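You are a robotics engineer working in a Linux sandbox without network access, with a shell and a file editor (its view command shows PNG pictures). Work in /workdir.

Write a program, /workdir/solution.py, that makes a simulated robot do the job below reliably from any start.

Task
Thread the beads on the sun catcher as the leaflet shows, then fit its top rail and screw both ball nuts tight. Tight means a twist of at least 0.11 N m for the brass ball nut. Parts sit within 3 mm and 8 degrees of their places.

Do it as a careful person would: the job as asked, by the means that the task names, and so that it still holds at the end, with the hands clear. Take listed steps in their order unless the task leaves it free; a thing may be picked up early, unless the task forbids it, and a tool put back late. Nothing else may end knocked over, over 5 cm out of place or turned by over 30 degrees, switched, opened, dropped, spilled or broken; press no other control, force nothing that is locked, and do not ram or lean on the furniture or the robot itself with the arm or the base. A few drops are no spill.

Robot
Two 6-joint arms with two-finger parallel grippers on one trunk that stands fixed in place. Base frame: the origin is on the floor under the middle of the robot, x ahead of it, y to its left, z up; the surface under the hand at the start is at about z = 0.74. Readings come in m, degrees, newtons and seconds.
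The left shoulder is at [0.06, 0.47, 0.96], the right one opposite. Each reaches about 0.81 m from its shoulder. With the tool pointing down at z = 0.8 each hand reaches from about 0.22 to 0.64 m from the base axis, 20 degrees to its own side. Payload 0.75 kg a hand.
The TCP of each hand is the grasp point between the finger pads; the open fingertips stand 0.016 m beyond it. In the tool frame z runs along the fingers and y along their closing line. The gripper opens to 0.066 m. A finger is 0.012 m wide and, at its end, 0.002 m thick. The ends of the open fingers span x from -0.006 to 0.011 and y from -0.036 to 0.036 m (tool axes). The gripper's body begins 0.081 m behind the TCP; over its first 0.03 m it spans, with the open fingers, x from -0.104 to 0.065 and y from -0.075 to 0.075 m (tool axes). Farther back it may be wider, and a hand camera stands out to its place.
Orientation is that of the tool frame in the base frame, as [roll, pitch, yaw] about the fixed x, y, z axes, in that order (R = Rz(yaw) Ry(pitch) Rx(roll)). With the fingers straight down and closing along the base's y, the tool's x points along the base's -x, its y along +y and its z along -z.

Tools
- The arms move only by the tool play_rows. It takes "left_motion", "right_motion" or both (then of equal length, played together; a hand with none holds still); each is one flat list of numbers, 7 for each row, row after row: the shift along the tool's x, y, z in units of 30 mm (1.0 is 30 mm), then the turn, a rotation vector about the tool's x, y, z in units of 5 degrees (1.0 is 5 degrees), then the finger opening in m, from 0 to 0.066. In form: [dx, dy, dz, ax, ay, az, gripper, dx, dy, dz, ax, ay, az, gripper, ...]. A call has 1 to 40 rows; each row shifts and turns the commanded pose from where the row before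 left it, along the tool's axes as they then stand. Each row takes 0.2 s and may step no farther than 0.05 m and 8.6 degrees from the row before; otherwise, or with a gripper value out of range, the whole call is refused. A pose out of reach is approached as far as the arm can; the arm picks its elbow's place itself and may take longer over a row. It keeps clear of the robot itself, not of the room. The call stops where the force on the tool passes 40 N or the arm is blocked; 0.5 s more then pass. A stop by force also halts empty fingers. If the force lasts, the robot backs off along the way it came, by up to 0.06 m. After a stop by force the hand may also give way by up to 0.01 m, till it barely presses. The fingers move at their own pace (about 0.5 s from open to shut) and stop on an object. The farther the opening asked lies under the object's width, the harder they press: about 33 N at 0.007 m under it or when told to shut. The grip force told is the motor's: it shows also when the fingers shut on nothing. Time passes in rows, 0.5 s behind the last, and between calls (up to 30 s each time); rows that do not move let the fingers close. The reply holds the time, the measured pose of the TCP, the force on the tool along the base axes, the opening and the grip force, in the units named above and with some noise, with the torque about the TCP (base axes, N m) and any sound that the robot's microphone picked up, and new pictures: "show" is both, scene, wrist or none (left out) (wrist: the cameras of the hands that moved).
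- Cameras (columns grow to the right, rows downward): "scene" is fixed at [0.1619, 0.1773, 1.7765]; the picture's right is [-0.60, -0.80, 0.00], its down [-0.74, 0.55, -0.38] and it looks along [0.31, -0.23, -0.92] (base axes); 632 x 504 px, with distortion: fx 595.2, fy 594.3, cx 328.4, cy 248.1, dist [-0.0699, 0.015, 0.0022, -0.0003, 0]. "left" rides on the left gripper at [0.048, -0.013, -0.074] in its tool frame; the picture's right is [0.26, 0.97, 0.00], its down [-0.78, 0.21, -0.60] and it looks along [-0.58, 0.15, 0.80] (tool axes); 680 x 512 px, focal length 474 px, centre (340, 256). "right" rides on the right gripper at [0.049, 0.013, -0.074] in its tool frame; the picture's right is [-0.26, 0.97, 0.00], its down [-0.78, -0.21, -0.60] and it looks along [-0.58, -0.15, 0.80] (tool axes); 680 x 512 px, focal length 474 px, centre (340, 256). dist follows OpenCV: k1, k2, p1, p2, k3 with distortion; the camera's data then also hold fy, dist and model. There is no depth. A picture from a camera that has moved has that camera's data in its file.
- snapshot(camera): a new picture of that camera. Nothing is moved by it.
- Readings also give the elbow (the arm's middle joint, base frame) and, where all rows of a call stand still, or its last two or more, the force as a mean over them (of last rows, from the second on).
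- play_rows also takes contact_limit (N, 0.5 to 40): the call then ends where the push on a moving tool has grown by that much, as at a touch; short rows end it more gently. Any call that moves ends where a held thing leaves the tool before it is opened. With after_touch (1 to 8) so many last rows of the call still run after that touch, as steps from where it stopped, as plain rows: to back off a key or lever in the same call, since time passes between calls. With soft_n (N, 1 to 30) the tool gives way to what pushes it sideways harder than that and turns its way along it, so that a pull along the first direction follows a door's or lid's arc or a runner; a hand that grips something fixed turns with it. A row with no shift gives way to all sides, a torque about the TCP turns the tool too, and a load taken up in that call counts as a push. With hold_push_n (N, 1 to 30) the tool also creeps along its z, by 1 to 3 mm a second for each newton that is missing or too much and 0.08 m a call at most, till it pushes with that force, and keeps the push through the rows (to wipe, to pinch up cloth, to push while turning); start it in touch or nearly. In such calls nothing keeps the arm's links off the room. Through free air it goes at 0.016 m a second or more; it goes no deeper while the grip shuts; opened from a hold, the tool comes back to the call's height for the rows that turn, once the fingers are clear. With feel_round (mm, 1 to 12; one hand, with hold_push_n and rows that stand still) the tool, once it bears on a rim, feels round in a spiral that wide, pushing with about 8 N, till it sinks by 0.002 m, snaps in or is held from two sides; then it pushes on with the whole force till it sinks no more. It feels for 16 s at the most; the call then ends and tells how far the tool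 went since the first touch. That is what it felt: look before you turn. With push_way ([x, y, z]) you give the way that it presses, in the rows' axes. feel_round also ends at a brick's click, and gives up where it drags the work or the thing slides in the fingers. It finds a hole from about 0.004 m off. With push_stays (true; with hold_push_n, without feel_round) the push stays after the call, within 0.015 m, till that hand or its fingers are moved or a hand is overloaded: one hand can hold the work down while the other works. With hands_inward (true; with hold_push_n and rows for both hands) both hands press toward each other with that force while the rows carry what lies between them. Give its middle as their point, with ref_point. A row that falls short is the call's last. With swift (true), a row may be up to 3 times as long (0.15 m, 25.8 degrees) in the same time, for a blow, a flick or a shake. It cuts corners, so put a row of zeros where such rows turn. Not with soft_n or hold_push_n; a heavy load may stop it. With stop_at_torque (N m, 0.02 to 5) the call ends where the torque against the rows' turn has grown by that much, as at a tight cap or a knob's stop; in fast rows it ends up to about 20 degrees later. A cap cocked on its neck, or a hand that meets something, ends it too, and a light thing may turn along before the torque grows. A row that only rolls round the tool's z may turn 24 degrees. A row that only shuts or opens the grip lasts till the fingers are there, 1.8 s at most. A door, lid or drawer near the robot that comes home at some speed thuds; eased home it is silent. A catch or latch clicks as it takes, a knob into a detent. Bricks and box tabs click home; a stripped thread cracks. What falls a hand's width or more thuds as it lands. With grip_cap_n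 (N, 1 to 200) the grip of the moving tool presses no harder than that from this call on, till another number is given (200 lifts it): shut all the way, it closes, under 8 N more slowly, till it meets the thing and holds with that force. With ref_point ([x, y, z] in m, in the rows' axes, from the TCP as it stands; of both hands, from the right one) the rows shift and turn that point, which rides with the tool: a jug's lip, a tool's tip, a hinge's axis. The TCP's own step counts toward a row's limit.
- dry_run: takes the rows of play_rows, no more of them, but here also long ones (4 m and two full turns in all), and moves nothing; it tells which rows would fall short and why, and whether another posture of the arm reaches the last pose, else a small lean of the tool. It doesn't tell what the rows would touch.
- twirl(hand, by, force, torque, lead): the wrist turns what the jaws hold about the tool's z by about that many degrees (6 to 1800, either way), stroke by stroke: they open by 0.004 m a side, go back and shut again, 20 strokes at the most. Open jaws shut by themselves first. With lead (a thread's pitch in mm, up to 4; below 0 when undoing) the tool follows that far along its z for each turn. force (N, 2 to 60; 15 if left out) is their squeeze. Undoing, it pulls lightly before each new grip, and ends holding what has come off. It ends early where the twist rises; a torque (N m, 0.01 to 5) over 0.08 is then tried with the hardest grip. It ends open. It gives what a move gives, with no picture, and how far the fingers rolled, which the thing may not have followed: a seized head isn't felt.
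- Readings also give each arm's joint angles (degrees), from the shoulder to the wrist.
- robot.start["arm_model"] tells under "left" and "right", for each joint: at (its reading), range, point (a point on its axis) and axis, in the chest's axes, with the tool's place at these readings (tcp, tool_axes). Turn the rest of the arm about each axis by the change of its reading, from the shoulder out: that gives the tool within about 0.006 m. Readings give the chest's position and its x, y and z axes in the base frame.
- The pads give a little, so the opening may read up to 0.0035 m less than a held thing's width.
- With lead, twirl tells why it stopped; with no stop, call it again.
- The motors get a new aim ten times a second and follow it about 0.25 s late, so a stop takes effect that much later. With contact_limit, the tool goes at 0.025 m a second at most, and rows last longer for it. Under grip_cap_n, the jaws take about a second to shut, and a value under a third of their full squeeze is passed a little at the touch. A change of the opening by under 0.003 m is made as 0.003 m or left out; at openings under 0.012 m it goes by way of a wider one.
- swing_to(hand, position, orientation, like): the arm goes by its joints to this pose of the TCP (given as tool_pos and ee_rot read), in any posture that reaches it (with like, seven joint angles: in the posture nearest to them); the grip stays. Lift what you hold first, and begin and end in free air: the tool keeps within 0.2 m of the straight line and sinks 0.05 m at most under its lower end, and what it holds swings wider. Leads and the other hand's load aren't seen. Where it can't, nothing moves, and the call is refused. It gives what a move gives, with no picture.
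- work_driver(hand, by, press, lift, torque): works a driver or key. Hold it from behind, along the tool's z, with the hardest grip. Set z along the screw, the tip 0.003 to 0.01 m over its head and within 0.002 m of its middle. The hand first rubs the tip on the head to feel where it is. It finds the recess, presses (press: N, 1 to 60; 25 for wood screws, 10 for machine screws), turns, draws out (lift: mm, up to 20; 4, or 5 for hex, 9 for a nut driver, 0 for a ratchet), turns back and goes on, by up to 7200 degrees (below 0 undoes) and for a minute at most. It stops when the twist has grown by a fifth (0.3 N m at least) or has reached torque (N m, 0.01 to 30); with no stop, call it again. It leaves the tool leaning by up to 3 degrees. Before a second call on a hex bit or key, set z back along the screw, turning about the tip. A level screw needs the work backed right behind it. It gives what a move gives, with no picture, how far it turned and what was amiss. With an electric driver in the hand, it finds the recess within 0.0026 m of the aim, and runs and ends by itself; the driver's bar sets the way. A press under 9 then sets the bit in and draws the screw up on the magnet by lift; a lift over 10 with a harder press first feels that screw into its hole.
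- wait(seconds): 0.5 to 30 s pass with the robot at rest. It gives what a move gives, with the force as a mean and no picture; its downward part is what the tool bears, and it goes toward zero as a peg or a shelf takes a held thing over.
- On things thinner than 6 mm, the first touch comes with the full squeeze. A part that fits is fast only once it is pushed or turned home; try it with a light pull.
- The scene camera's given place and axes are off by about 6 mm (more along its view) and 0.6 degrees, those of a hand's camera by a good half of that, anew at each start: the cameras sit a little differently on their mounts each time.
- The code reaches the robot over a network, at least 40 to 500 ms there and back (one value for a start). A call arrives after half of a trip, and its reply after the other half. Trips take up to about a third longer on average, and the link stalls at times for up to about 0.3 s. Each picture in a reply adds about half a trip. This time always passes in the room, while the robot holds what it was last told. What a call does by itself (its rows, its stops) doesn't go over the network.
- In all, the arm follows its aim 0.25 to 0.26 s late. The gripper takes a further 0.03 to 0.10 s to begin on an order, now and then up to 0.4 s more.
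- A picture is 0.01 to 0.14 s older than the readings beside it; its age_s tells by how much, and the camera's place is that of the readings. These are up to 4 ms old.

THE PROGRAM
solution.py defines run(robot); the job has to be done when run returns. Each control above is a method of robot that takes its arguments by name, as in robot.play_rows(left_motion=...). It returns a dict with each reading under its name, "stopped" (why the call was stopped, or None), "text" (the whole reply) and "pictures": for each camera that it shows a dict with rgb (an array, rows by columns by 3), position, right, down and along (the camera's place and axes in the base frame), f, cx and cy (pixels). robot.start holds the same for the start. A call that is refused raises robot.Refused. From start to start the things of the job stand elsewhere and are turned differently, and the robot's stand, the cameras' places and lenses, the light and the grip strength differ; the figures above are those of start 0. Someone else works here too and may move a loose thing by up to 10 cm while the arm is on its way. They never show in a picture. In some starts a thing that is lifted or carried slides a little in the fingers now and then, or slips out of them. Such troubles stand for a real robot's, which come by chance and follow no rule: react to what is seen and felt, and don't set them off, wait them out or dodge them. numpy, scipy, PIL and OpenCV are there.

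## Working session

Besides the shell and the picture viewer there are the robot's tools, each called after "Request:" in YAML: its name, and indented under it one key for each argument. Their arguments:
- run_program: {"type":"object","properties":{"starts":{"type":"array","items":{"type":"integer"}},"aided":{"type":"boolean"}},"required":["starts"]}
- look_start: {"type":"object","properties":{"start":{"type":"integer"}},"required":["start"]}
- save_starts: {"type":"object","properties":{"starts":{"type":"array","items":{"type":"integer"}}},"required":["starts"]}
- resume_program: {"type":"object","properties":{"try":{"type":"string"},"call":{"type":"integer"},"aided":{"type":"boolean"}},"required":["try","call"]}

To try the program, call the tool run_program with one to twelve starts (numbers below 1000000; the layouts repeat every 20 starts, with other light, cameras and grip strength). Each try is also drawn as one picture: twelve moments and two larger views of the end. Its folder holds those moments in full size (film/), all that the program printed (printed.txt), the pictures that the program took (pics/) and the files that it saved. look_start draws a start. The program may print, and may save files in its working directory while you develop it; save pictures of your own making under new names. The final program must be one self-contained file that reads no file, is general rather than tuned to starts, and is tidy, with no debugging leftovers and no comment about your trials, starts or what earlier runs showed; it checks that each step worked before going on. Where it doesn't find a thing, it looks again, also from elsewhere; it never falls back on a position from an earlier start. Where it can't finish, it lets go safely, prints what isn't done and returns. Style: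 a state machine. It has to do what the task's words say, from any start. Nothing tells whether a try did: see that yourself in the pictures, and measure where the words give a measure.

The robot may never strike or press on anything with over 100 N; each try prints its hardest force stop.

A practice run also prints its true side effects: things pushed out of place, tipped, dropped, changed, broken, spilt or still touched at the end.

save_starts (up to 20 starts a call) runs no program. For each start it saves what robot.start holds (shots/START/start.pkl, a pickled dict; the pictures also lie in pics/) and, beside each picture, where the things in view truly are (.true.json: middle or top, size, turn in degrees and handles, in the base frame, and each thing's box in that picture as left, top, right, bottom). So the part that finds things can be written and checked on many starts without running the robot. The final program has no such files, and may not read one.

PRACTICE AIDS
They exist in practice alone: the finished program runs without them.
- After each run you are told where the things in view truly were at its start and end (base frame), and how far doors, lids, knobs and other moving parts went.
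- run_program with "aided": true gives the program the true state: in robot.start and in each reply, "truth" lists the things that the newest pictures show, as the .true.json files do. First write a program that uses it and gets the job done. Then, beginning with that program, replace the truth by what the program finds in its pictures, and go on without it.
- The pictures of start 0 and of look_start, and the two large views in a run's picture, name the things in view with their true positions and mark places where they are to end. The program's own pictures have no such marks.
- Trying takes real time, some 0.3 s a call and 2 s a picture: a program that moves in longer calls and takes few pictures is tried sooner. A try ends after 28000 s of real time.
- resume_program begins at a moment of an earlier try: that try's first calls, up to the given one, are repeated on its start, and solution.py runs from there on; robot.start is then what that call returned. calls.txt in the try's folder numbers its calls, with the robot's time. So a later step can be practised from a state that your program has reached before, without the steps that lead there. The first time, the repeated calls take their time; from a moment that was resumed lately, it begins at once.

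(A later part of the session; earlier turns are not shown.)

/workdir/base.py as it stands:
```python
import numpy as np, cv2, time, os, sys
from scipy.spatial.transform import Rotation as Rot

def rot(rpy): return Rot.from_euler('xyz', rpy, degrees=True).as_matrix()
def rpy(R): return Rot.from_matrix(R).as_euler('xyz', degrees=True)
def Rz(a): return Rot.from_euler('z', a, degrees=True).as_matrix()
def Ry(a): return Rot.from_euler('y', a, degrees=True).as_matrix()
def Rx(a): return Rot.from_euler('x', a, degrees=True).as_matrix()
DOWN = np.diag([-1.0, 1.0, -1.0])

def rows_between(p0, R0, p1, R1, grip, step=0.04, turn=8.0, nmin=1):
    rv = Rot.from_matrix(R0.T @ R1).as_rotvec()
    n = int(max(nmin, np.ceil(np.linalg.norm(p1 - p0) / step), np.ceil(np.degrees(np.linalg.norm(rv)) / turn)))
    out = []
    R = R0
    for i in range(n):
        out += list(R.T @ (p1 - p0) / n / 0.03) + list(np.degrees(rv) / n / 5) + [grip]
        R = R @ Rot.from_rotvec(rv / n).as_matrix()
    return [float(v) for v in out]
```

```bash
cd /workdir; ls -R runs/002_start0 | head -80; grep -v "^\[{" runs/002_start0/printed.txt | cut -c1-700; cat runs/002_start0/calls.txt | head -5
```

```text
runs/002_start0:
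calls.txt
film
film.png
pics
printed.txt
solution.py

runs/002_start0/film:
00_0s.png
01_6s.png
02_12s.png
03_12s.png
04_17s.png
05_23s.png
06_29s.png
07_35s.png
08_40s.png
09_40s.png
10_47s.png
11_47s.png

runs/002_start0/pics:
000_left.json
000_left.png
000_right.json
000_right.png
000_scene.json
000_scene.png
001_left.json
001_left.png
002_left.json
002_left.png
003_left.json
003_left.png
004_left.json
004_left.png
005_left.json
005_left.png
007_left.json
007_left.png
008_left.json
008_left.png
009_left.json
009_left.png
042_right.json
042_right.png
043_right.json
043_right.png
045_right.json
045_right.png
046_right.json
046_right.png
047_right.json
047_right.png
048_right.json
048_right.png
/workdir/runs/002_start0 ['.link', 'solution.py', 'printed.txt', 'pics'] 3.13.15 (main, Aug  5 2026, 12:25:43) [GCC 15.3.0]
['Refused', 'start']
left aim [ 0.5  -0.05  1.  ] err mm [-120.1   82.8    4.2] rot err [  0.43 -19.6   -0.43] None 1.2 [-2.0, 2.7, 0.0]
clock: 1.2
left_tool_pos: [0.3799, 0.0328, 1.0042]
left_ee_rot: [179.5, -5.4, 179.7]
left_contact_force: [-2.0, 2.7, 0.0]
left_moment: [-0.02, -0.08, -0.02]
left_opening: 0.0659
left_grasp_force: 0.1
left_joint angles: [52.4, 52.8, 0.0, 15.9, 4.4, 114.9, 53.8]
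left_elbow: [0.228, 0.252, 1.0941]
left hand out of reach, approached as far as the arm can: row 2 (row 2: the arm is stretched; short by 0.034 m and 4.0 degrees)
right_tool_pos: [0.4381, -0.2955, 1.0103]
right_ee_rot: [-179.5, -1.2, -179.8]
right_contact_force: [-0.6, -0.4, -0.2]
right_moment: [-0.02, -0.02, 0.0]
right_opening: 0.0659
right_grasp_force: 0.0
right_joint angles: [24.7, 12.4, 0.0, 83.4, 0.0, 85.6, 24.5]
right_elbow: [0.171, -0.419, 1.24]
left joints allow a turn about the tool's z of: [230.0, -120.0]
chest position: [0.0, 0.0, 0.96]
chest axes: [[1.0, 0.0, 0.0], [0.0, 1.0, 0.0], [0.0, 0.0, 1.0]]
dict_keys(['stopped', 'text', 'clock', 'left_tool_pos', 'left_ee_rot', 'left_contact_force', 'left_moment', 'left_opening', 'left_grasp_force', 'left_joint angles', 'left_elbow', 'left hand out of reach, approached as far as the arm can', 'right_tool_pos', 'right_ee_rot', 'right_contact_force', 'right_moment', 'right_opening', 'right_grasp_force', 'right_joint angles', 'right_elbow', "left joints allow a turn about the tool's z of", 'chest position', 'chest axes', 'truth', 'pictures'])
left aim [ 0.5  -0.05  1.  ] err mm [-119.2   81.4   -1.3] rot err [ 0.75 30.5  -0.08] None 2.3 [0.9, 0.3, 0.0]
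left aim [0.55 0.02 0.97] err mm [-163.7   10.1   19.3] rot err [ 1.24 24.7  -0.04] None 3.4 [0.8, -0.7, -1.8]
left aim [ 0.55 -0.1   0.97] err mm [-163.3  129.7   19.6] rot err [ 1.14 24.6  -0.05] None 4.5 [0.6, -0.5, -2.2]
left aim [ 0.5  -0.07  0.93] err mm [-112.1   99.5   56.2] rot err [ 1.31  4.6  -0.25] None 5.7 [-0.2, -1.2, -1.2]
left aim [ 0.47 -0.07  0.86] err mm [-57.3  76.5 107.2] rot err [-0.52 24.5   0.04] None 7.0 [0.4, 0.1, 1.6]
left aim [0.45 0.15 0.9 ] err mm [ -3.1  -1.1 -11.4] rot err [0.8  0.9  0.09] None 9.0 [3.7, -2.2, -0.9]
left aim [0.47  0.156 0.8  ] err mm [ 1.6 -3.9 14.7] rot err [-0.9  -1.   -0.31] None 10.5 [1.6, -0.9, 1.2]
[0.4715, 0.1522, 0.8132] [-179.1, 1.0, 179.7]
[0.4714, 0.1523, 0.813] [-179.1, 1.0, 179.7]
[0.4714, 0.1524, 0.8128] [-179.1, 0.9, 179.7]
[0.4705, 0.1531, 0.8114] [-179.2, 0.8, 179.7]
[0.4702, 0.1535, 0.8107] [-179.3, 0.8, 179.7]
[0.4698, 0.1538, 0.8098] [-179.3, 0.7, 179.7]
[0.4682, 0.1551, 0.8075] [-179.5, 0.5, 179.7]
[0.4674, 0.1556, 0.8068] [-179.6, 0.4, 179.7]
[0.4663, 0.1564, 0.8057] [-179.7, 0.2, 179.7]
[0.4662, 0.1564, 0.8057] [-179.7, 0.2, 179.7]
[0.4662, 0.1564, 0.8057] [-179.7, 0.2, 179.7]
[0.4659, 0.1567, 0.8059] [-179.7, 0.1, 179.7]
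[0.4667, 0.1559, 0.8065] [-179.6, 0.3, 179.7]
[0.4681, 0.1549, 0.8085] [-179.5, 0.5, 179.7]
[0.4693, 0.1544, 0.8102] [-179.4, 0.5, 179.7]
[0.4694, 0.1543, 0.8102] [-179.4, 0.6, 179.7]
[0.4695, 0.1543, 0.8102] [-179.4, 0.6, 179.6]
[0.4702, 0.1549, 0.8101] [-179.4, 0.6, 179.6]
[0.4706, 0.1549, 0.81] [-179.3, 0.7, 179.6]
[0.4706, 0.1561, 0.8092] [-179.4, 0.6, 179.6]
[0.4711, 0.1573, 0.8087] [-179.4, 0.6, 179.6]
[0.471, 0.1575, 0.8085] [-179.4, 0.6, 179.6]
[0.4709, 0.1576, 0.8084] [-179.4, 0.5, 179.6]
[0.4709, 0.1576, 0.8084] [-179.4, 0.5, 179.6]
[0.4707, 0.1578, 0.8084] [-179.5, 0.5, 179.6]
[0.4703, 0.1578, 0.8084] [-179.5, 0.4, 179.6]
[0.4704, 0.1577, 0.8085] [-179.5, 0.4, 179.6]
right aim [ 0.45 -0.33  0.88] err mm [3.8 2.1 6.2] rot err [ 0.3 -0.6 -0.1] None 38.5 [1.3, -0.3, 0.5]
right aim [ 0.48 -0.28  0.8 ] err mm [-5.3 -5.3 -4.3] rot err [-0.2  0.5  0.4] None 40.0 [-2.4, -2.4, 0.1]
right aim [ 0.4 -0.3  0.8] err mm [ 5.2  2.6 -5.1] rot err [-0.2  0.1 -0.3] None 41.4 [2.3, 1.0, -1.5]
right aim [ 0.57 -0.33  0.8 ] err mm [-5.8  0.2  2.4] rot err [ 0.   0.1 -0.2] None 43.3 [-3.7, -2.2, 0.3]
right aim [ 0.57 -0.33  0.82] err mm [-1.5  1.7 -6.1] rot err [-0.   0.6  0.2] None 44.9 [-2.9, -0.4, -0.4]
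right aim [ 0.57 -0.33  0.82] err mm [-2.4  0.8 -5.7] rot err [-0.1  0.9  0.2] None 46.5 [-0.3, -0.4, -1.7]
clock: 46.5
left_tool_pos: [0.4711, 0.157, 0.8089]
left_ee_rot: [-179.5, 0.5, 179.6]
left_contact_force: [-0.8, 1.6, -0.6]
left_moment: [-0.02, -0.06, -0.04]
left_opening: 0.0659
left_grasp_force: 0.0
left_joint angles: [37.2, 42.2, 0.0, 74.3, 0.2, 62.9, 36.8]
left_elbow: [0.2559, 0.321, 1.142]
right_tool_pos: [0.5676, -0.3292, 0.8143]
right_ee_rot: [-179.9, -0.9, -179.8]
right_contact_force: [-0.3, -0.4, -1.7]
right_moment: [-0.05, -0.02, -0.01]
right_opening: 0.0221
right_grasp_force: 0.2
right_joint angles: [15.5, 44.8, 0.0, 68.1, 0.1, 68.0, 15.2]
right_elbow: [0.305, -0.4019, 1.1309]
right joints allow a turn about the tool's z of: [160.0, -190.0]
chest position: [0.0, 0.0, 0.96]
chest axes: [[1.0, 0.0, 0.0], [0.0, 1.0, 0.0], [0.0, 0.0, 1.0]]
1 1.2 s play_rows
2 2.3 s play_rows
3 3.4 s play_rows
4 4.5 s play_rows
5 5.7 s play_rows
```

```bash
cd /workdir; cat > mont.py <<'EOF'
import sys, cv2, numpy as np, os
def mont(files, out, cols=2, scale=1.0, flip=False, crop=None):
    ims=[]
    for f in files:
        im=cv2.imread(f) if isinstance(f,str) else f
        if crop: im=im[crop[1]:crop[3],crop[0]:crop[2]]
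        if flip: im=im[::-1,::-1]
        im=cv2.resize(im,None,fx=scale,fy=scale,interpolation=cv2.INTER_CUBIC if scale>1 else cv2.INTER_AREA).copy()
        if isinstance(f,str): cv2.putText(im,os.path.basename(f)[:-4],(4,16),0,0.5,(255,0,255),1)
        ims.append(im)
    h=max(i.shape[0] for i in ims); w=max(i.shape[1] for i in ims)
    rows=(len(ims)+cols-1)//cols
    M=np.zeros((rows*h,cols*w,3),np.uint8)
    for k,i in enumerate(ims): M[k//cols*h:k//cols*h+i.shape[0],k%cols*w:k%cols*w+i.shape[1]]=i
    cv2.imwrite(out,M)
if __name__=='__main__':
    import argparse
    a=argparse.ArgumentParser(); a.add_argument('files',nargs='+'); a.add_argument('-o',default='tmp/m.png'); a.add_argument('-c',type=int,default=2); a.add_argument('-s',type=float,default=1); a.add_argument('-f',action='store_true'); a.add_argument('--crop',type=int,nargs=4)
    a=a.parse_args(); mont(a.files,a.o,a.c,a.s,a.f,a.crop)
EOF
P=runs/002_start0/pics; python3 mont.py $P/007_left.png $P/009_left.png $P/043_right.png $P/046_right.png $P/047_right.png $P/048_right.png -f
```

```text
(no output)
```

View /workdir/tmp/m.png

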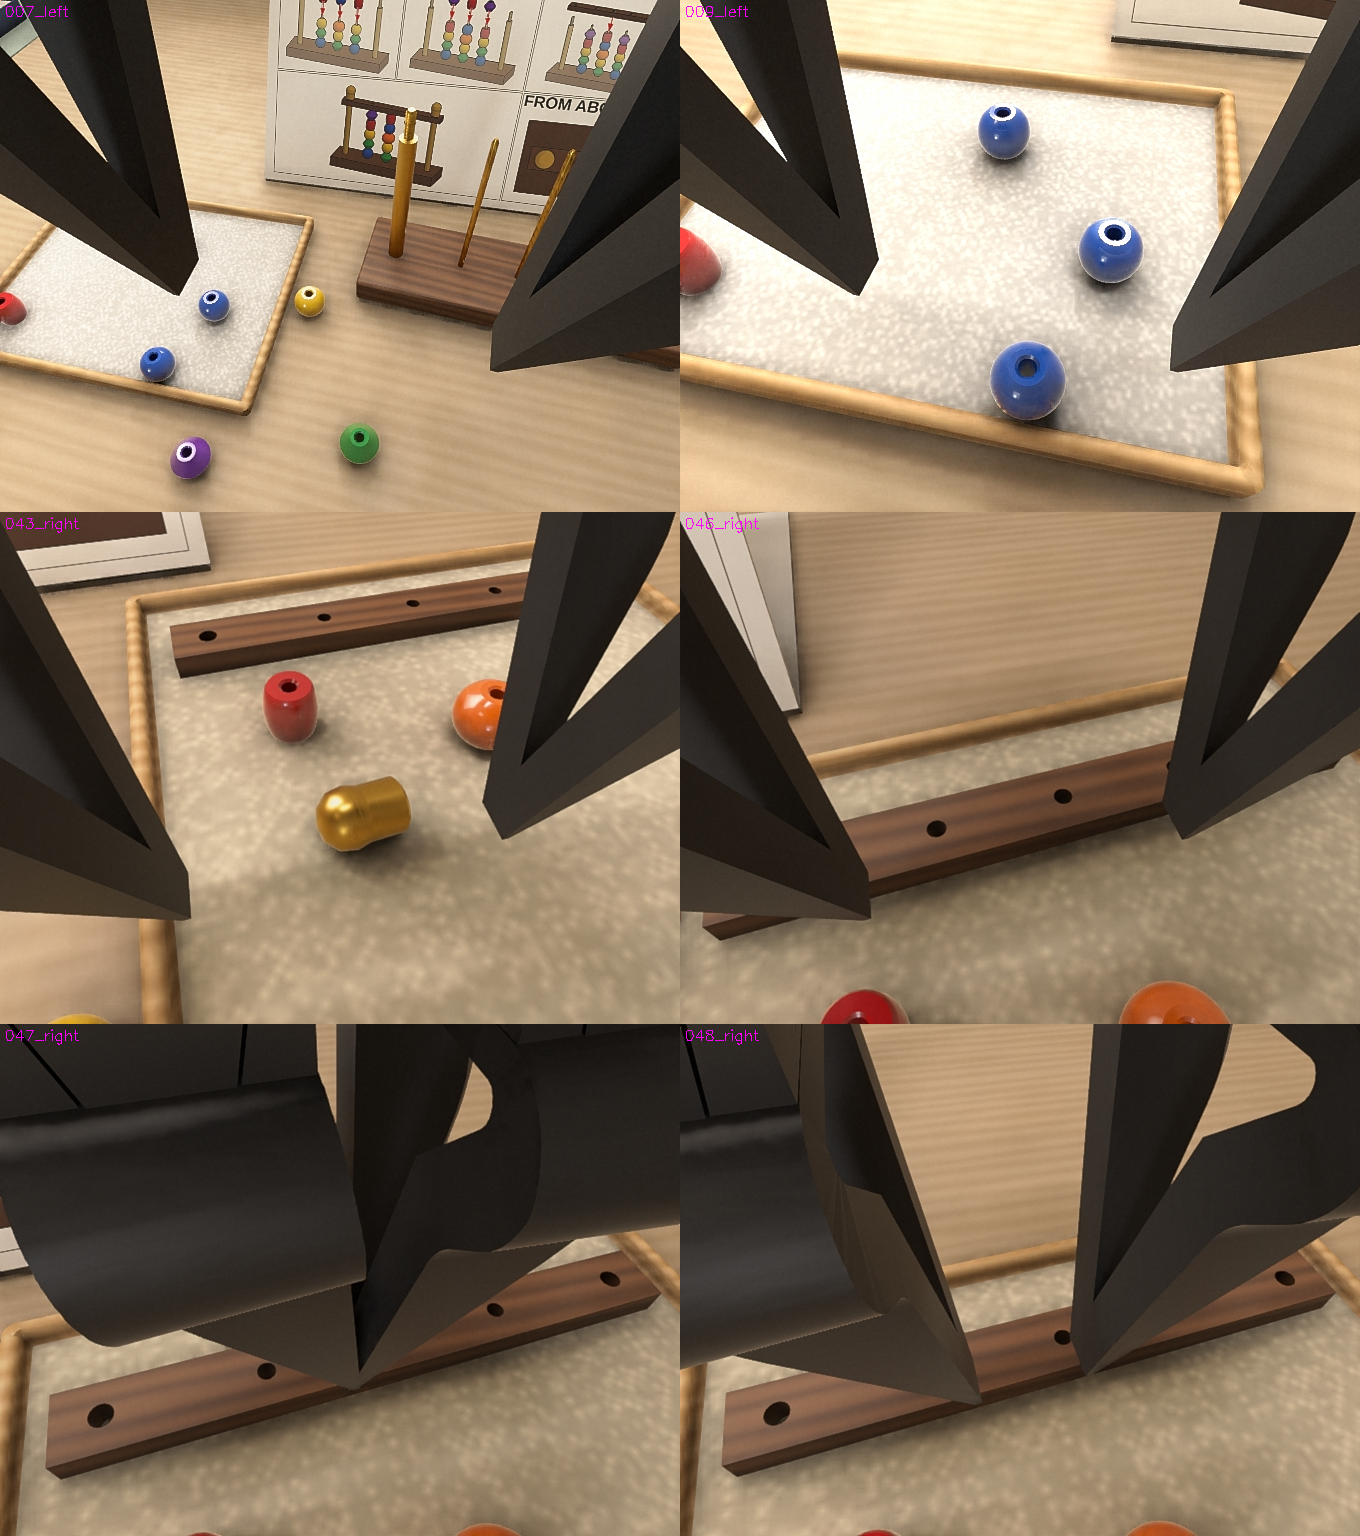

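```bash
cd /workdir; cat >> base.py <<'EOF'

class Kin:
    def __init__(self, m, chest=np.array([0, 0, 0.96])):
        k = [0, 1, 3, 4, 5, 6]
        self.at = np.array(m['at'])[k]
        self.range = np.array(m['range'])[k]
        self.point = np.array(m['point'])[k] + chest
        self.axis = np.array(m['axis'])[k]
        self.axis /= np.linalg.norm(self.axis, axis=1)[:, None]
        self.tcp = np.array(m['tcp']) + chest
        u, _, v = np.linalg.svd(np.array(m['tool_axes']))
        self.R = u @ v
    def fk(self, q, full=False):
        R = np.eye(3); t = np.zeros(3); P = []; A = []
        for i in range(6):
            P.append(R @ self.point[i] + t); A.append(R @ self.axis[i])
            Ri = Rot.from_rotvec(self.axis[i] * np.radians(q[i] - self.at[i])).as_matrix()
            t = t + R @ (self.point[i] - Ri @ self.point[i]); R = R @ Ri
        if full: return R @ self.tcp + t, R @ self.R, np.array(P), np.array(A)
        return R @ self.tcp + t, R @ self.R
EOF
python3 -c "
from base import *
import pickle
s=pickle.load(open('shots/0/start.pkl','rb'))
for h in ['left','right']:
  for T in (0,1):
    K=Kin(s['arm_model'][h])
    if T: K.R=K.R.T
    print(h,T,np.round(rpy(K.R),2), s[h+'_ee_rot'])
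  K=Kin(s['arm_model'][h]); K.R=K.R.T
  p,R,P,A=K.fk(np.zeros(6),True)
  print(np.round(p,4)); print(np.round(R,3)); print(np.round(P,4)); print(np.round(A,3))
K=Kin(s['arm_model']['left']);K.R=K.R.T
p,R=K.fk([37.2, 42.2, 74.3, 0.2, 62.9, 36.8]);print(p,rpy(R))
p,R=K.fk([52.4, 52.8, 15.9, 4.4, 114.9, 53.8]);print(p,rpy(R))
for i in range(20):
    s=pickle.load(open(f'shots/{i}/start.pkl','rb'))
    o=[]
    for h in ['left','right']:
        c=s['pictures'][h];R=rot(s[h+'_ee_rot'])
        o+=[np.round(R.T@(c['position']-s[h+'_tool_pos']),4),np.round(R.T@c['along'],3),np.round(R.T@c['right'],3)]
    if i<4: print(*o)
"

```

```text
left 0 [178.9    0.74 179.8 ] [178.9, -0.7, 179.8]
left 1 [178.91  -0.74 179.81] [178.9, -0.7, 179.8]
[0.1196 0.47   1.7597]
[[ 1.     0.001 -0.001]
 [-0.001  1.     0.   ]
 [ 0.001 -0.     1.   ]]
[[0.06   0.47   0.9119]
 [0.06   0.47   0.96  ]
 [0.1196 0.47   1.26  ]
 [0.1196 0.47   1.4599]
 [0.1196 0.47   1.56  ]
 [0.1196 0.47   1.6647]]
[[ 0.  0. -1.]
 [ 0.  1.  0.]
 [ 0.  1. -0.]
 [-0.  0. -1.]
 [ 0.  1. -0.]
 [-0. -0. -1.]]
right 0 [-179.5     1.13 -179.82] [-179.5, -1.1, -179.8]
right 1 [-179.51   -1.13 -179.83] [-179.5, -1.1, -179.8]
[ 0.1194 -0.47    1.7598]
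[[ 1.    -0.001 -0.001]
 [ 0.001  1.     0.   ]
 [ 0.001 -0.     1.   ]]
[[ 0.06   -0.47    0.912 ]
 [ 0.06   -0.47    0.96  ]
 [ 0.1195 -0.47    1.26  ]
 [ 0.1195 -0.47    1.46  ]
 [ 0.1196 -0.47    1.56  ]
 [ 0.1195 -0.47    1.6648]]
[[ 0.  0.  1.]
 [ 0.  1.  0.]
 [ 0.  1.  0.]
 [-0.  0.  1.]
 [ 0.  1. -0.]
 [-0.  0.  1.]]
[0.47081891 0.15739028 0.80864437] [-179.50378276    0.41304107  179.73771974]
[0.37951752 0.03230583 1.00400783] [179.55563444  -5.35712447 179.7357313 ]
[ 0.0487 -0.0135 -0.0727] [-0.576  0.153  0.803] [ 0.257  0.966 -0.   ] [ 0.0487  0.0123 -0.0744] [-0.577 -0.152  0.803] [-0.256  0.967 -0.   ]
[ 0.0487 -0.0125 -0.0728] [-0.576  0.153  0.803] [ 0.255  0.967 -0.002] [ 0.0489  0.0134 -0.0749] [-0.577 -0.154  0.802] [-0.258  0.966 -0.   ]
[ 0.0486 -0.0121 -0.0728] [-0.577  0.154  0.802] [0.259 0.966 0.001] [ 0.0487  0.0133 -0.0742] [-0.578 -0.152  0.802] [-0.255  0.967  0.   ]
[ 0.048  -0.0132 -0.0729] [-0.577  0.152  0.802] [ 0.255  0.967 -0.001] [ 0.048   0.0124 -0.074 ] [-0.577 -0.153  0.803] [-0.257  0.966 -0.   ]
```

```bash
cd /workdir; df -h . | tail -1; cat > base.py <<'EOF'
import numpy as np, cv2, time, os, sys, pickle
from scipy.spatial.transform import Rotation as Rot

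def rot(rpy): return Rot.from_euler('xyz', rpy, degrees=True).as_matrix()
def rpy(R): return Rot.from_matrix(R).as_euler('xyz', degrees=True)
def Rz(a):
    c, s = np.cos(np.radians(a)), np.sin(np.radians(a)); return np.array([[c, -s, 0], [s, c, 0], [0, 0, 1.0]])
def Ry(a):
    c, s = np.cos(np.radians(a)), np.sin(np.radians(a)); return np.array([[c, 0, s], [0, 1.0, 0], [-s, 0, c]])
def Rx(a):
    c, s = np.cos(np.radians(a)), np.sin(np.radians(a)); return np.array([[1.0, 0, 0], [0, c, -s], [0, s, c]])
def rvec(R): return np.degrees(Rot.from_matrix(R).as_rotvec())
def rmat(v): return Rot.from_rotvec(np.radians(v)).as_matrix()
DOWN = np.diag([-1.0, 1.0, -1.0])
def aim(az, tilt=0): return Rz(az) @ Ry(-tilt) @ DOWN
SH = {'left': np.array([0.06, 0.47, 0.96]), 'right': np.array([0.06, -0.47, 0.96])}
SG = {'left': -1, 'right': 1}
UP = np.array([0.0595, 0, 0.3]); FORE = 0.3; HAND = 0.1998
def fk(h, q):
    s = SG[h]
    R = Rz(s * q[0]) @ Ry(q[1]); p = SH[h] + R @ UP
    R = R @ Ry(q[2]); p = p + R[:, 2] * FORE
    R = R @ Rz(s * q[3]) @ Ry(q[4]) @ Rz(s * q[5])
    return p + R[:, 2] * HAND, R
def ik(h, p, R):
    s = SG[h]
    w = np.asarray(p) - R[:, 2] * HAND - SH[h]
    az = np.degrees(np.arctan2(w[1], w[0])); r = np.hypot(w[0], w[1]); d = np.linalg.norm(w)
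    a = np.linalg.norm(UP); off = np.degrees(np.arctan2(UP[0], UP[2]))
    c = (d * d - a * a - FORE ** 2) / (2 * a * FORE)
    if abs(c) > 1: return None
    bend = np.arccos(c)
    q2 = np.degrees(np.arctan2(r, w[2]) - np.arctan2(FORE * np.sin(bend), a + FORE * np.cos(bend))) - off
    q3 = np.degrees(bend) + off
    M = (Rz(az) @ Ry(q2 + q3)).T @ R
    q5 = np.degrees(np.arccos(np.clip(M[2, 2], -1, 1)))
    q4 = np.degrees(np.arctan2(M[1, 2], M[0, 2])); q6 = np.degrees(np.arctan2(M[2, 1], -M[2, 0]))
    return np.array([s * az, q2, q3, s * q4, q5, s * q6])
def azim(h, p): return np.degrees(np.arctan2(p[1] - SH[h][1], p[0] - SH[h][0]))

def rows_between(p0, R0, p1, R1, grip, step=0.04, turn=8.0, nmin=1):
    rv = Rot.from_matrix(R0.T @ R1).as_rotvec()
    n = int(max(nmin, np.ceil(np.linalg.norm(p1 - p0) / step), np.ceil(np.degrees(np.linalg.norm(rv)) / turn)))
    out = []
    R = R0
    for i in range(n):
        out += list(R.T @ (p1 - p0) / n / 0.03) + list(np.degrees(rv) / n / 5) + [grip]
        R = R @ Rot.from_rotvec(rv / n).as_matrix()
    return [float(v) for v in out]

class Bot:
    def __init__(self, robot):
        self.robot = robot; self.r = robot.start; self.log = []
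        self.cmd = {h: self.pose(h) for h in SH}; self.grip = {h: 0.066 for h in SH}
        self.note('start', None)
    def pose(self, h): return np.array(self.r[h + '_tool_pos']), rot(self.r[h + '_ee_rot'])
    def note(self, tag, h):
        r = dict(self.r); r['tag'] = tag; r['hand'] = h; r['cmd'] = dict(self.cmd); r['wall'] = time.time()
        self.log.append(r)
    def go(self, h, p, R, grip=None, show='none', tag='', hold=1, step=0.04, **kw):
        if grip is not None: self.grip[h] = grip
        p = np.array(p, float)
        if ik(h, p, R) is None: print('unreachable', h, p); return None
        rows = rows_between(*self.cmd[h], p, R, self.grip[h], step=step) + [0, 0, 0, 0, 0, 0, self.grip[h]] * hold
        self.r = self.robot.play_rows(**{h + '_motion': rows}, show=show, **kw)
        self.cmd[h] = (p, R); self.note(tag, h)
        if self.r['stopped'] or 'out of reach' in self.r['text']: print('STOP', tag, self.r['stopped'], [l for l in self.r['text'].split('\n') if 'reach' in l])
        return self.r
    def swing(self, h, p, R):
        self.r = self.robot.swing_to(hand=h, position=[float(v) for v in p], orientation=[float(v) for v in rpy(R)])
        self.cmd[h] = (np.array(p, float), R); self.note('swing', h)
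    def save(self): pickle.dump(self.log, open('log.pkl', 'wb'))
EOF
cat base.py > solution.py; cat >> solution.py <<'EOF'

def run(robot):
    b = Bot(robot)
    rng = np.random.default_rng(0)
    b.swing('left', [0.35, 0.25, 1.0], aim(0))
    b.swing('right', [0.35, -0.3, 1.0], aim(0))
    for h, c in (('left', [0.40, 0.24, 0.75]), ('right', [0.40, -0.28, 0.75])):
        c = np.array(c)
        for az, tilt, d in [(0, 0, .2), (0, -20, .2), (-40, 0, .17), (-80, -10, .17), (-40, 20, .2), (40, 20, .2), (80, 0, .17), (130, -10, .17), (40, -20, .15), (0, 10, .15), (0, 30, .17), (0, 0, .12)]:
            R = aim(az * -SG[h], tilt)
            v = R @ np.array([-0.58, 0, 0.8])
            b.go(h, c - v * d, R, show='wrist', tag='cal')
        b.go(h, c + [-0.05, 0, 0.25], aim(0))
    h = 'left'
    b.go(h, [0.42, 0.10, 0.96], aim(-20, 25), show='wrist', tag='frame')
    b.go(h, [0.50, 0.08, 0.97], aim(-15, 40), show='wrist', tag='leaf')
    b.go(h, [0.53, 0.05, 0.95], aim(-10, 30), show='wrist', tag='leaf')
    b.go(h, [0.475, 0.045, 0.92], aim(-45, 30), show='wrist', tag='frame')
    b.go(h, [0.475, 0.095, 0.92], aim(-45, 30), show='wrist', tag='frame')
    b.go(h, [0.40, 0.06, 0.86], aim(-30, 30), show='wrist', tag='frame')
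    b.go(h, [0.38, 0.06, 0.92], aim(-30, 10), show='wrist', tag='frame')
    b.go(h, [0.35, 0.25, 1.0], aim(0))
    h = 'right'
    b.go(h, [0.50, -0.08, 0.97], aim(15, 40), show='wrist', tag='leaf')
    b.go(h, [0.475, -0.035, 0.92], aim(45, 30), show='wrist', tag='frame')
    b.go(h, [0.40, -0.05, 0.86], aim(30, 30), show='wrist', tag='frame')
    b.go(h, [0.38, -0.05, 0.92], aim(30, 10), show='wrist', tag='frame')
    b.go(h, [0.42, -0.05, 0.95], aim(45, 25))
    q0 = ik(h, *b.cmd[h])
    for j in range(6):
        for dq in [0.25, 0.5, 0.75, 1.0, 1.5, 2.0, 1.75, 1.5, 1.25, 1.0, 0.5, 0.0]:
            q = q0.copy(); q[j] += dq
            b.go(h, *fk(h, q), tag='step%d' % j, hold=0)
    b.save()
EOF
```

```text
/dev/vda        252G  1.5G   80G   2% /
```

Request:
run_program:
  starts: [13]
  aided: true

```text
start 13: the program ran to its end; ended at 135 s after 113 calls; force stops 0; side effects: none; picture: runs/003_start13/film.png
truly, at the start (base frame, m): sun catcher frame middle [0.475, 0.005, 0.812], turned -87.0 degrees; big blue round bead middle [0.392, 0.12, 0.75], turned 17.0 degrees; big green bicone bead middle [0.349, 0.26, 0.755], turned -87.0 degrees; big yellow round bead middle [0.438, -0.323, 0.755], turned 106.0 degrees; big red barrel bead middle [0.36, -0.163, 0.75], turned -23.0 degrees; big purple bicone bead middle [0.328, 0.128, 0.75], turned 166.0 degrees; big green bicone bead middle [0.416, -0.404, 0.755], turned -121.0 degrees; big yellow round bead middle [0.357, 0.378, 0.75], turned 158.0 degrees; big orange round bead middle [0.396, -0.226, 0.755], turned 32.0 degrees; big blue round bead middle [0.421, 0.201, 0.755], turned -178.0 degrees; big red barrel bead middle [0.445, -0.153, 0.75], turned 149.0 degrees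; big blue round bead middle [0.467, 0.248, 0.755], turned -90.0 degrees; big green bicone bead middle [0.52, 0.38, 0.75], turned -93.0 degrees; big yellow round bead middle [0.377, 0.188, 0.755], turned 98.0 degrees; big red barrel bead middle [0.349, 0.324, 0.755], turned 157.0 degrees; big purple bicone bead middle [0.317, -0.282, 0.755], turned -14.0 degrees
truly, at the end (base frame, m): sun catcher frame middle [0.475, 0.005, 0.812], turned -87.0 degrees; big blue round bead middle [0.392, 0.12, 0.75], turned 17.0 degrees; big green bicone bead middle [0.428, 0.293, 0.755], turned -89.0 degrees; big yellow round bead middle [0.438, -0.323, 0.755], turned 106.0 degrees; big red barrel bead middle [0.36, -0.163, 0.75], turned -23.0 degrees; big purple bicone bead middle [0.328, 0.128, 0.75], turned 166.0 degrees; big yellow round bead middle [0.357, 0.378, 0.75], turned 158.0 degrees; big orange round bead middle [0.396, -0.226, 0.755], turned 32.0 degrees; big blue round bead middle [0.421, 0.201, 0.755], turned -178.0 degrees; big red barrel bead middle [0.445, -0.153, 0.75], turned 149.0 degrees; big blue round bead middle [0.467, 0.248, 0.755], turned -90.0 degrees; big yellow round bead middle [0.377, 0.188, 0.755], turned 98.0 degrees; big red barrel bead middle [0.349, 0.324, 0.755], turned 157.0 degrees; big purple bicone bead middle [0.317, -0.282, 0.755], turned -14.0 degrees; top rail middle [0.493, -0.3, 0.75], turned -90.0 degrees; brass ball nut middle [0.379, -0.291, 0.754], turned -31.0 degrees
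```

```bash
cd /workdir; ls runs
```

```text
002_start0
003_start13
```

```bash
cd /workdir; python3 -c "
from base import *
from mont import mont
L=pickle.load(open('runs/003_start13/log.pkl','rb'))
ims=[r['pictures'][r['hand']]['rgb'][...,::-1] for r in L if r['tag'] in('leaf',)]
mont(ims,'tmp/m.png',2,1.2,True)
ims=[r['pictures'][r['hand']]['rgb'][...,::-1] for r in L if r['tag'] in('frame',)]
mont(ims[:2]+ims[3:7],'tmp/m2.png',2,1.1,True)
print(L[-1]['wall']-L[0]['wall'])
for j in range(6):
  print('joint',j)
  for r in L:
    if r['tag']=='step%d'%j:
        qc=ik('right',*r['cmd']['right']); qm=ik('right',np.array(r['right_tool_pos']),rot(r['right_ee_rot']))
        q=np.array(r['right_joint angles'])[[0,1,3,4,5,6]]
        print(round(qc[j],2),round(qm[j],2),q[j],np.round(qm-qc,2),r['right_contact_force'])
"

```

```text
56.13390922546387
joint 0
50.44 50.37 50.4 [-0.07  1.78  0.26 -0.31  0.19  0.35] [1.7, 1.5, -0.5]
50.69 50.37 50.4 [-0.32  1.78  0.38 -0.03 -0.04  0.08] [3.4, 1.8, -0.8]
50.94 50.61 50.6 [-0.33  1.62  0.56 -0.06 -0.17  0.13] [3.4, 3.1, -0.9]
51.19 50.81 50.8 [-0.38  1.64  0.48 -0.11  0.1   0.08] [1.4, 2.0, -1.1]
51.69 51.14 51.1 [-0.55  1.59  0.62  0.07 -0.21 -0.2 ] [3.1, 3.9, -0.7]
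52.19 51.78 51.8 [-0.41  1.58  0.65 -0.03 -0.11  0.1 ] [1.5, 1.9, -0.4]
51.94 51.78 51.8 [-0.16  1.57  0.64 -0.03 -0.1   0.09] [0.7, 1.3, -1.2]
51.69 51.77 51.8 [ 0.09  1.55  0.64  0.07 -0.08 -0.16] [1.9, 2.5, 0.6]
51.44 51.65 51.7 [ 0.21  1.54  0.66 -0.11  0.02 -0.17] [-0.1, -0.1, -1.6]
51.19 51.38 51.4 [ 0.19  1.52  0.69 -0.25  0.01 -0.04] [0.1, 0.5, -1.8]
50.69 51.02 51.0 [ 0.33  1.52  0.6  -0.13 -0.    0.09] [1.6, 2.4, -1.4]
50.19 50.34 50.4 [ 0.15  1.5   0.64 -0.04 -0.03 -0.12] [0.9, 1.7, -1.4]
joint 1
24.86 26.1 26.1 [ 0.15  1.23  0.63  0.    0.3  -0.15] [-0.5, 1.1, 0.5]
25.11 26.08 26.1 [ 0.16  0.97  0.67 -0.04 -0.03 -0.12] [0.1, 1.1, -0.3]
25.36 26.05 26.1 [ 0.11  0.68  0.87  0.06 -0.2  -0.13] [-0.9, -1.0, -0.1]
25.61 26.05 26.1 [ 0.11  0.44  0.85  0.07 -0.09 -0.14] [-0.6, -0.7, -0.2]
26.11 26.39 26.4 [ 0.1   0.27  0.85  0.13  0.08 -0.18] [-1.8, -1.7, 0.4]
26.61 26.81 26.9 [ 0.1   0.2   0.85  0.16 -0.05 -0.17] [-0.3, -1.4, 0.5]
26.36 26.81 26.9 [ 0.13  0.44  0.92  0.01 -0.1  -0.05] [1.1, 0.4, 1.0]
26.11 26.87 26.9 [ 0.05  0.76  0.85  0.14  0.19 -0.3 ] [-1.5, -1.3, -1.1]
25.86 26.87 26.9 [ 0.05  1.    0.78 -0.22  0.2   0.11] [-0.2, -0.4, -0.7]
25.61 26.88 26.9 [ 0.05  1.26  0.81 -0.07 -0.26  0.11] [1.4, 1.7, -0.8]
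25.11 26.84 26.9 [ 0.03  1.73  0.81  0.11  0.06 -0.03] [1.1, 1.0, -0.8]
24.61 26.65 26.7 [ 0.04  2.03  0.76  0.09  0.11 -0.01] [1.0, 1.8, -0.5]
joint 2
80.48 80.98 81.0 [ 0.03  1.95  0.5   0.08  0.11 -0.02] [2.9, 2.8, -0.9]
80.73 81.14 81.1 [ 0.03  1.84  0.41  0.03 -0.24  0.02] [2.7, 4.5, -0.9]
80.98 81.32 81.3 [ 0.02  1.87  0.34  0.06 -0.25 -0.01] [2.3, 4.0, -1.0]
81.23 81.43 81.4 [ 0.06  1.78  0.19  0.2  -0.08 -0.06] [2.4, 2.4, -0.8]
81.73 81.65 81.6 [ 0.01  1.82 -0.08  0.29  0.15 -0.15] [3.0, 2.3, -0.4]
82.23 82.18 82.2 [-0.    1.81 -0.05  0.28  0.23 -0.23] [3.0, 3.4, 0.0]
81.98 82.29 82.2 [ 0.01  1.74  0.3   0.31  0.5  -0.24] [0.1, 1.2, -1.2]
81.73 82.19 82.2 [ 0.02  1.77  0.46  0.06  0.28 -0.17] [1.0, 0.2, -1.4]
81.48 82.21 82.2 [ 0.    1.74  0.72  0.08  0.4  -0.2 ] [-0.3, -1.6, -1.2]
81.23 81.84 81.8 [ 0.03  1.75  0.6   0.11  0.05 -0.2 ] [1.9, 2.2, -1.2]
80.73 81.77 81.7 [ 0.02  1.7   1.03  0.14 -0.23 -0.15] [0.6, 1.6, -1.4]
80.23 81.16 81.1 [-0.02  1.65  0.93  0.17  0.31 -0.22] [-0.8, 0.0, -1.2]
joint 3
-2.6 -2.69 -2.6 [ 0.02  1.69  0.65 -0.09  0.56 -0.19] [0.1, 1.1, -2.0]
-2.35 -2.5 -2.5 [ 0.02  1.68  0.69 -0.16  0.11 -0.02] [2.3, 2.2, 0.2]
-2.1 -2.47 -2.5 [ 0.01  1.67  0.67 -0.37  0.14  0.13] [2.6, 1.6, -1.2]
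-1.85 -1.62 -1.6 [-0.02  1.64  0.7   0.23  0.06 -0.06] [-0.2, 0.6, -2.3]
-1.35 -1.39 -1.4 [-0.01  1.6   0.72 -0.04  0.26 -0.11] [-0.1, -0.9, -1.2]
-0.85 -1.23 -1.2 [-0.01  1.64  0.55 -0.38  0.16  0.15] [0.8, 1.1, -1.3]
-1.1 -1.16 -1.1 [-0.01  1.64  0.52 -0.06  0.08  0.19] [0.0, 0.9, -1.1]
-1.35 -1.02 -1.1 [-0.03  1.61  0.53  0.32  0.09  0.09] [-0.5, 0.7, -1.6]
-1.6 -1.67 -1.6 [-0.01  1.56  0.61 -0.07  0.03  0.25] [1.1, 0.6, -0.5]
-1.85 -1.71 -1.8 [-0.03  1.56  0.57  0.14  0.27  0.15] [0.0, 0.3, 0.0]
-2.35 -1.97 -2.0 [-0.05  1.6   0.53  0.38  0.3  -0.16] [1.2, 1.2, -0.3]
-2.85 -2.58 -2.6 [-0.01  1.57  0.53  0.27  0.29 -0.1 ] [1.4, 0.0, -1.2]
joint 4
50.53 50.69 50.7 [ 0.    1.54  0.54  0.15  0.16 -0.02] [-1.7, -0.5, -1.8]
50.78 50.71 50.7 [ 0.    1.53  0.53  0.16 -0.07 -0.02] [1.2, 2.2, -0.3]
51.03 50.65 50.6 [-0.01  1.56  0.66  0.17 -0.37 -0.04] [4.2, 3.4, -0.1]
51.28 51.45 51.6 [-0.08  1.44  0.89  0.25  0.17 -0.25] [0.0, -0.8, -1.7]
51.78 51.63 51.7 [-0.06  1.46  0.79  0.13 -0.14 -0.15] [1.2, 1.1, -2.2]
52.28 52.04 52.2 [ 0.    1.44  0.8   0.24 -0.24 -0.07] [0.8, 0.6, -0.6]
52.03 52.4 52.5 [-0.01  1.4   0.68  0.2   0.38 -0.15] [0.1, -1.2, -1.4]
51.78 51.99 52.0 [-0.01  1.52  0.48  0.    0.22 -0.03] [0.3, 1.5, -1.0]
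51.53 51.84 52.0 [-0.04  1.46  0.59  0.04  0.31 -0.18] [-0.6, -1.0, -1.5]
51.28 51.71 51.7 [-0.04  1.46  0.51  0.1   0.43 -0.12] [-0.8, 1.0, -0.5]
50.78 51.22 51.2 [-0.05  1.45  0.53 -0.05  0.44 -0.13] [-0.8, -0.1, -0.5]
50.28 51.06 51.1 [-0.06  1.41  0.41  0.13  0.78 -0.16] [-1.2, -1.7, -0.5]
joint 5
6.78 6.45 6.3 [-0.05  1.42  0.4   0.16  0.48 -0.33] [-0.3, -0.3, -0.4]
7.03 6.71 6.6 [-0.03  1.46  0.28  0.2   0.15 -0.32] [0.7, 0.2, 0.1]
7.28 6.7 6.6 [-0.03  1.45  0.27  0.21  0.17 -0.57] [1.3, 1.9, 0.5]
7.53 6.78 6.8 [-0.06  1.42  0.31  0.2   0.36 -0.75] [0.1, 0.4, -1.8]
8.03 7.55 7.4 [-0.05  1.38  0.37  0.16  0.25 -0.48] [0.7, 0.4, -0.6]
8.53 8.16 8.1 [-0.06  1.37  0.37  0.2   0.25 -0.37] [0.6, 0.5, -0.1]
8.28 8.25 8.1 [-0.05  1.36  0.35  0.07  0.28 -0.03] [0.9, 1.7, -0.7]
8.03 8.25 8.1 [-0.05  1.36  0.35  0.07  0.28  0.22] [1.1, 2.8, -0.1]
7.78 7.8 7.8 [-0.08  1.36  0.34  0.15  0.29  0.02] [1.2, 1.4, 0.0]
7.53 7.79 7.8 [-0.09  1.37  0.32  0.16  0.3   0.26] [0.4, 0.1, -0.2]
7.03 7.19 7.2 [-0.07  1.33  0.36  0.1   0.2   0.16] [0.7, 0.2, 0.2]
6.53 6.8 6.8 [-0.07  1.35  0.31  0.15  0.03  0.27] [1.9, 1.7, -0.1]
```

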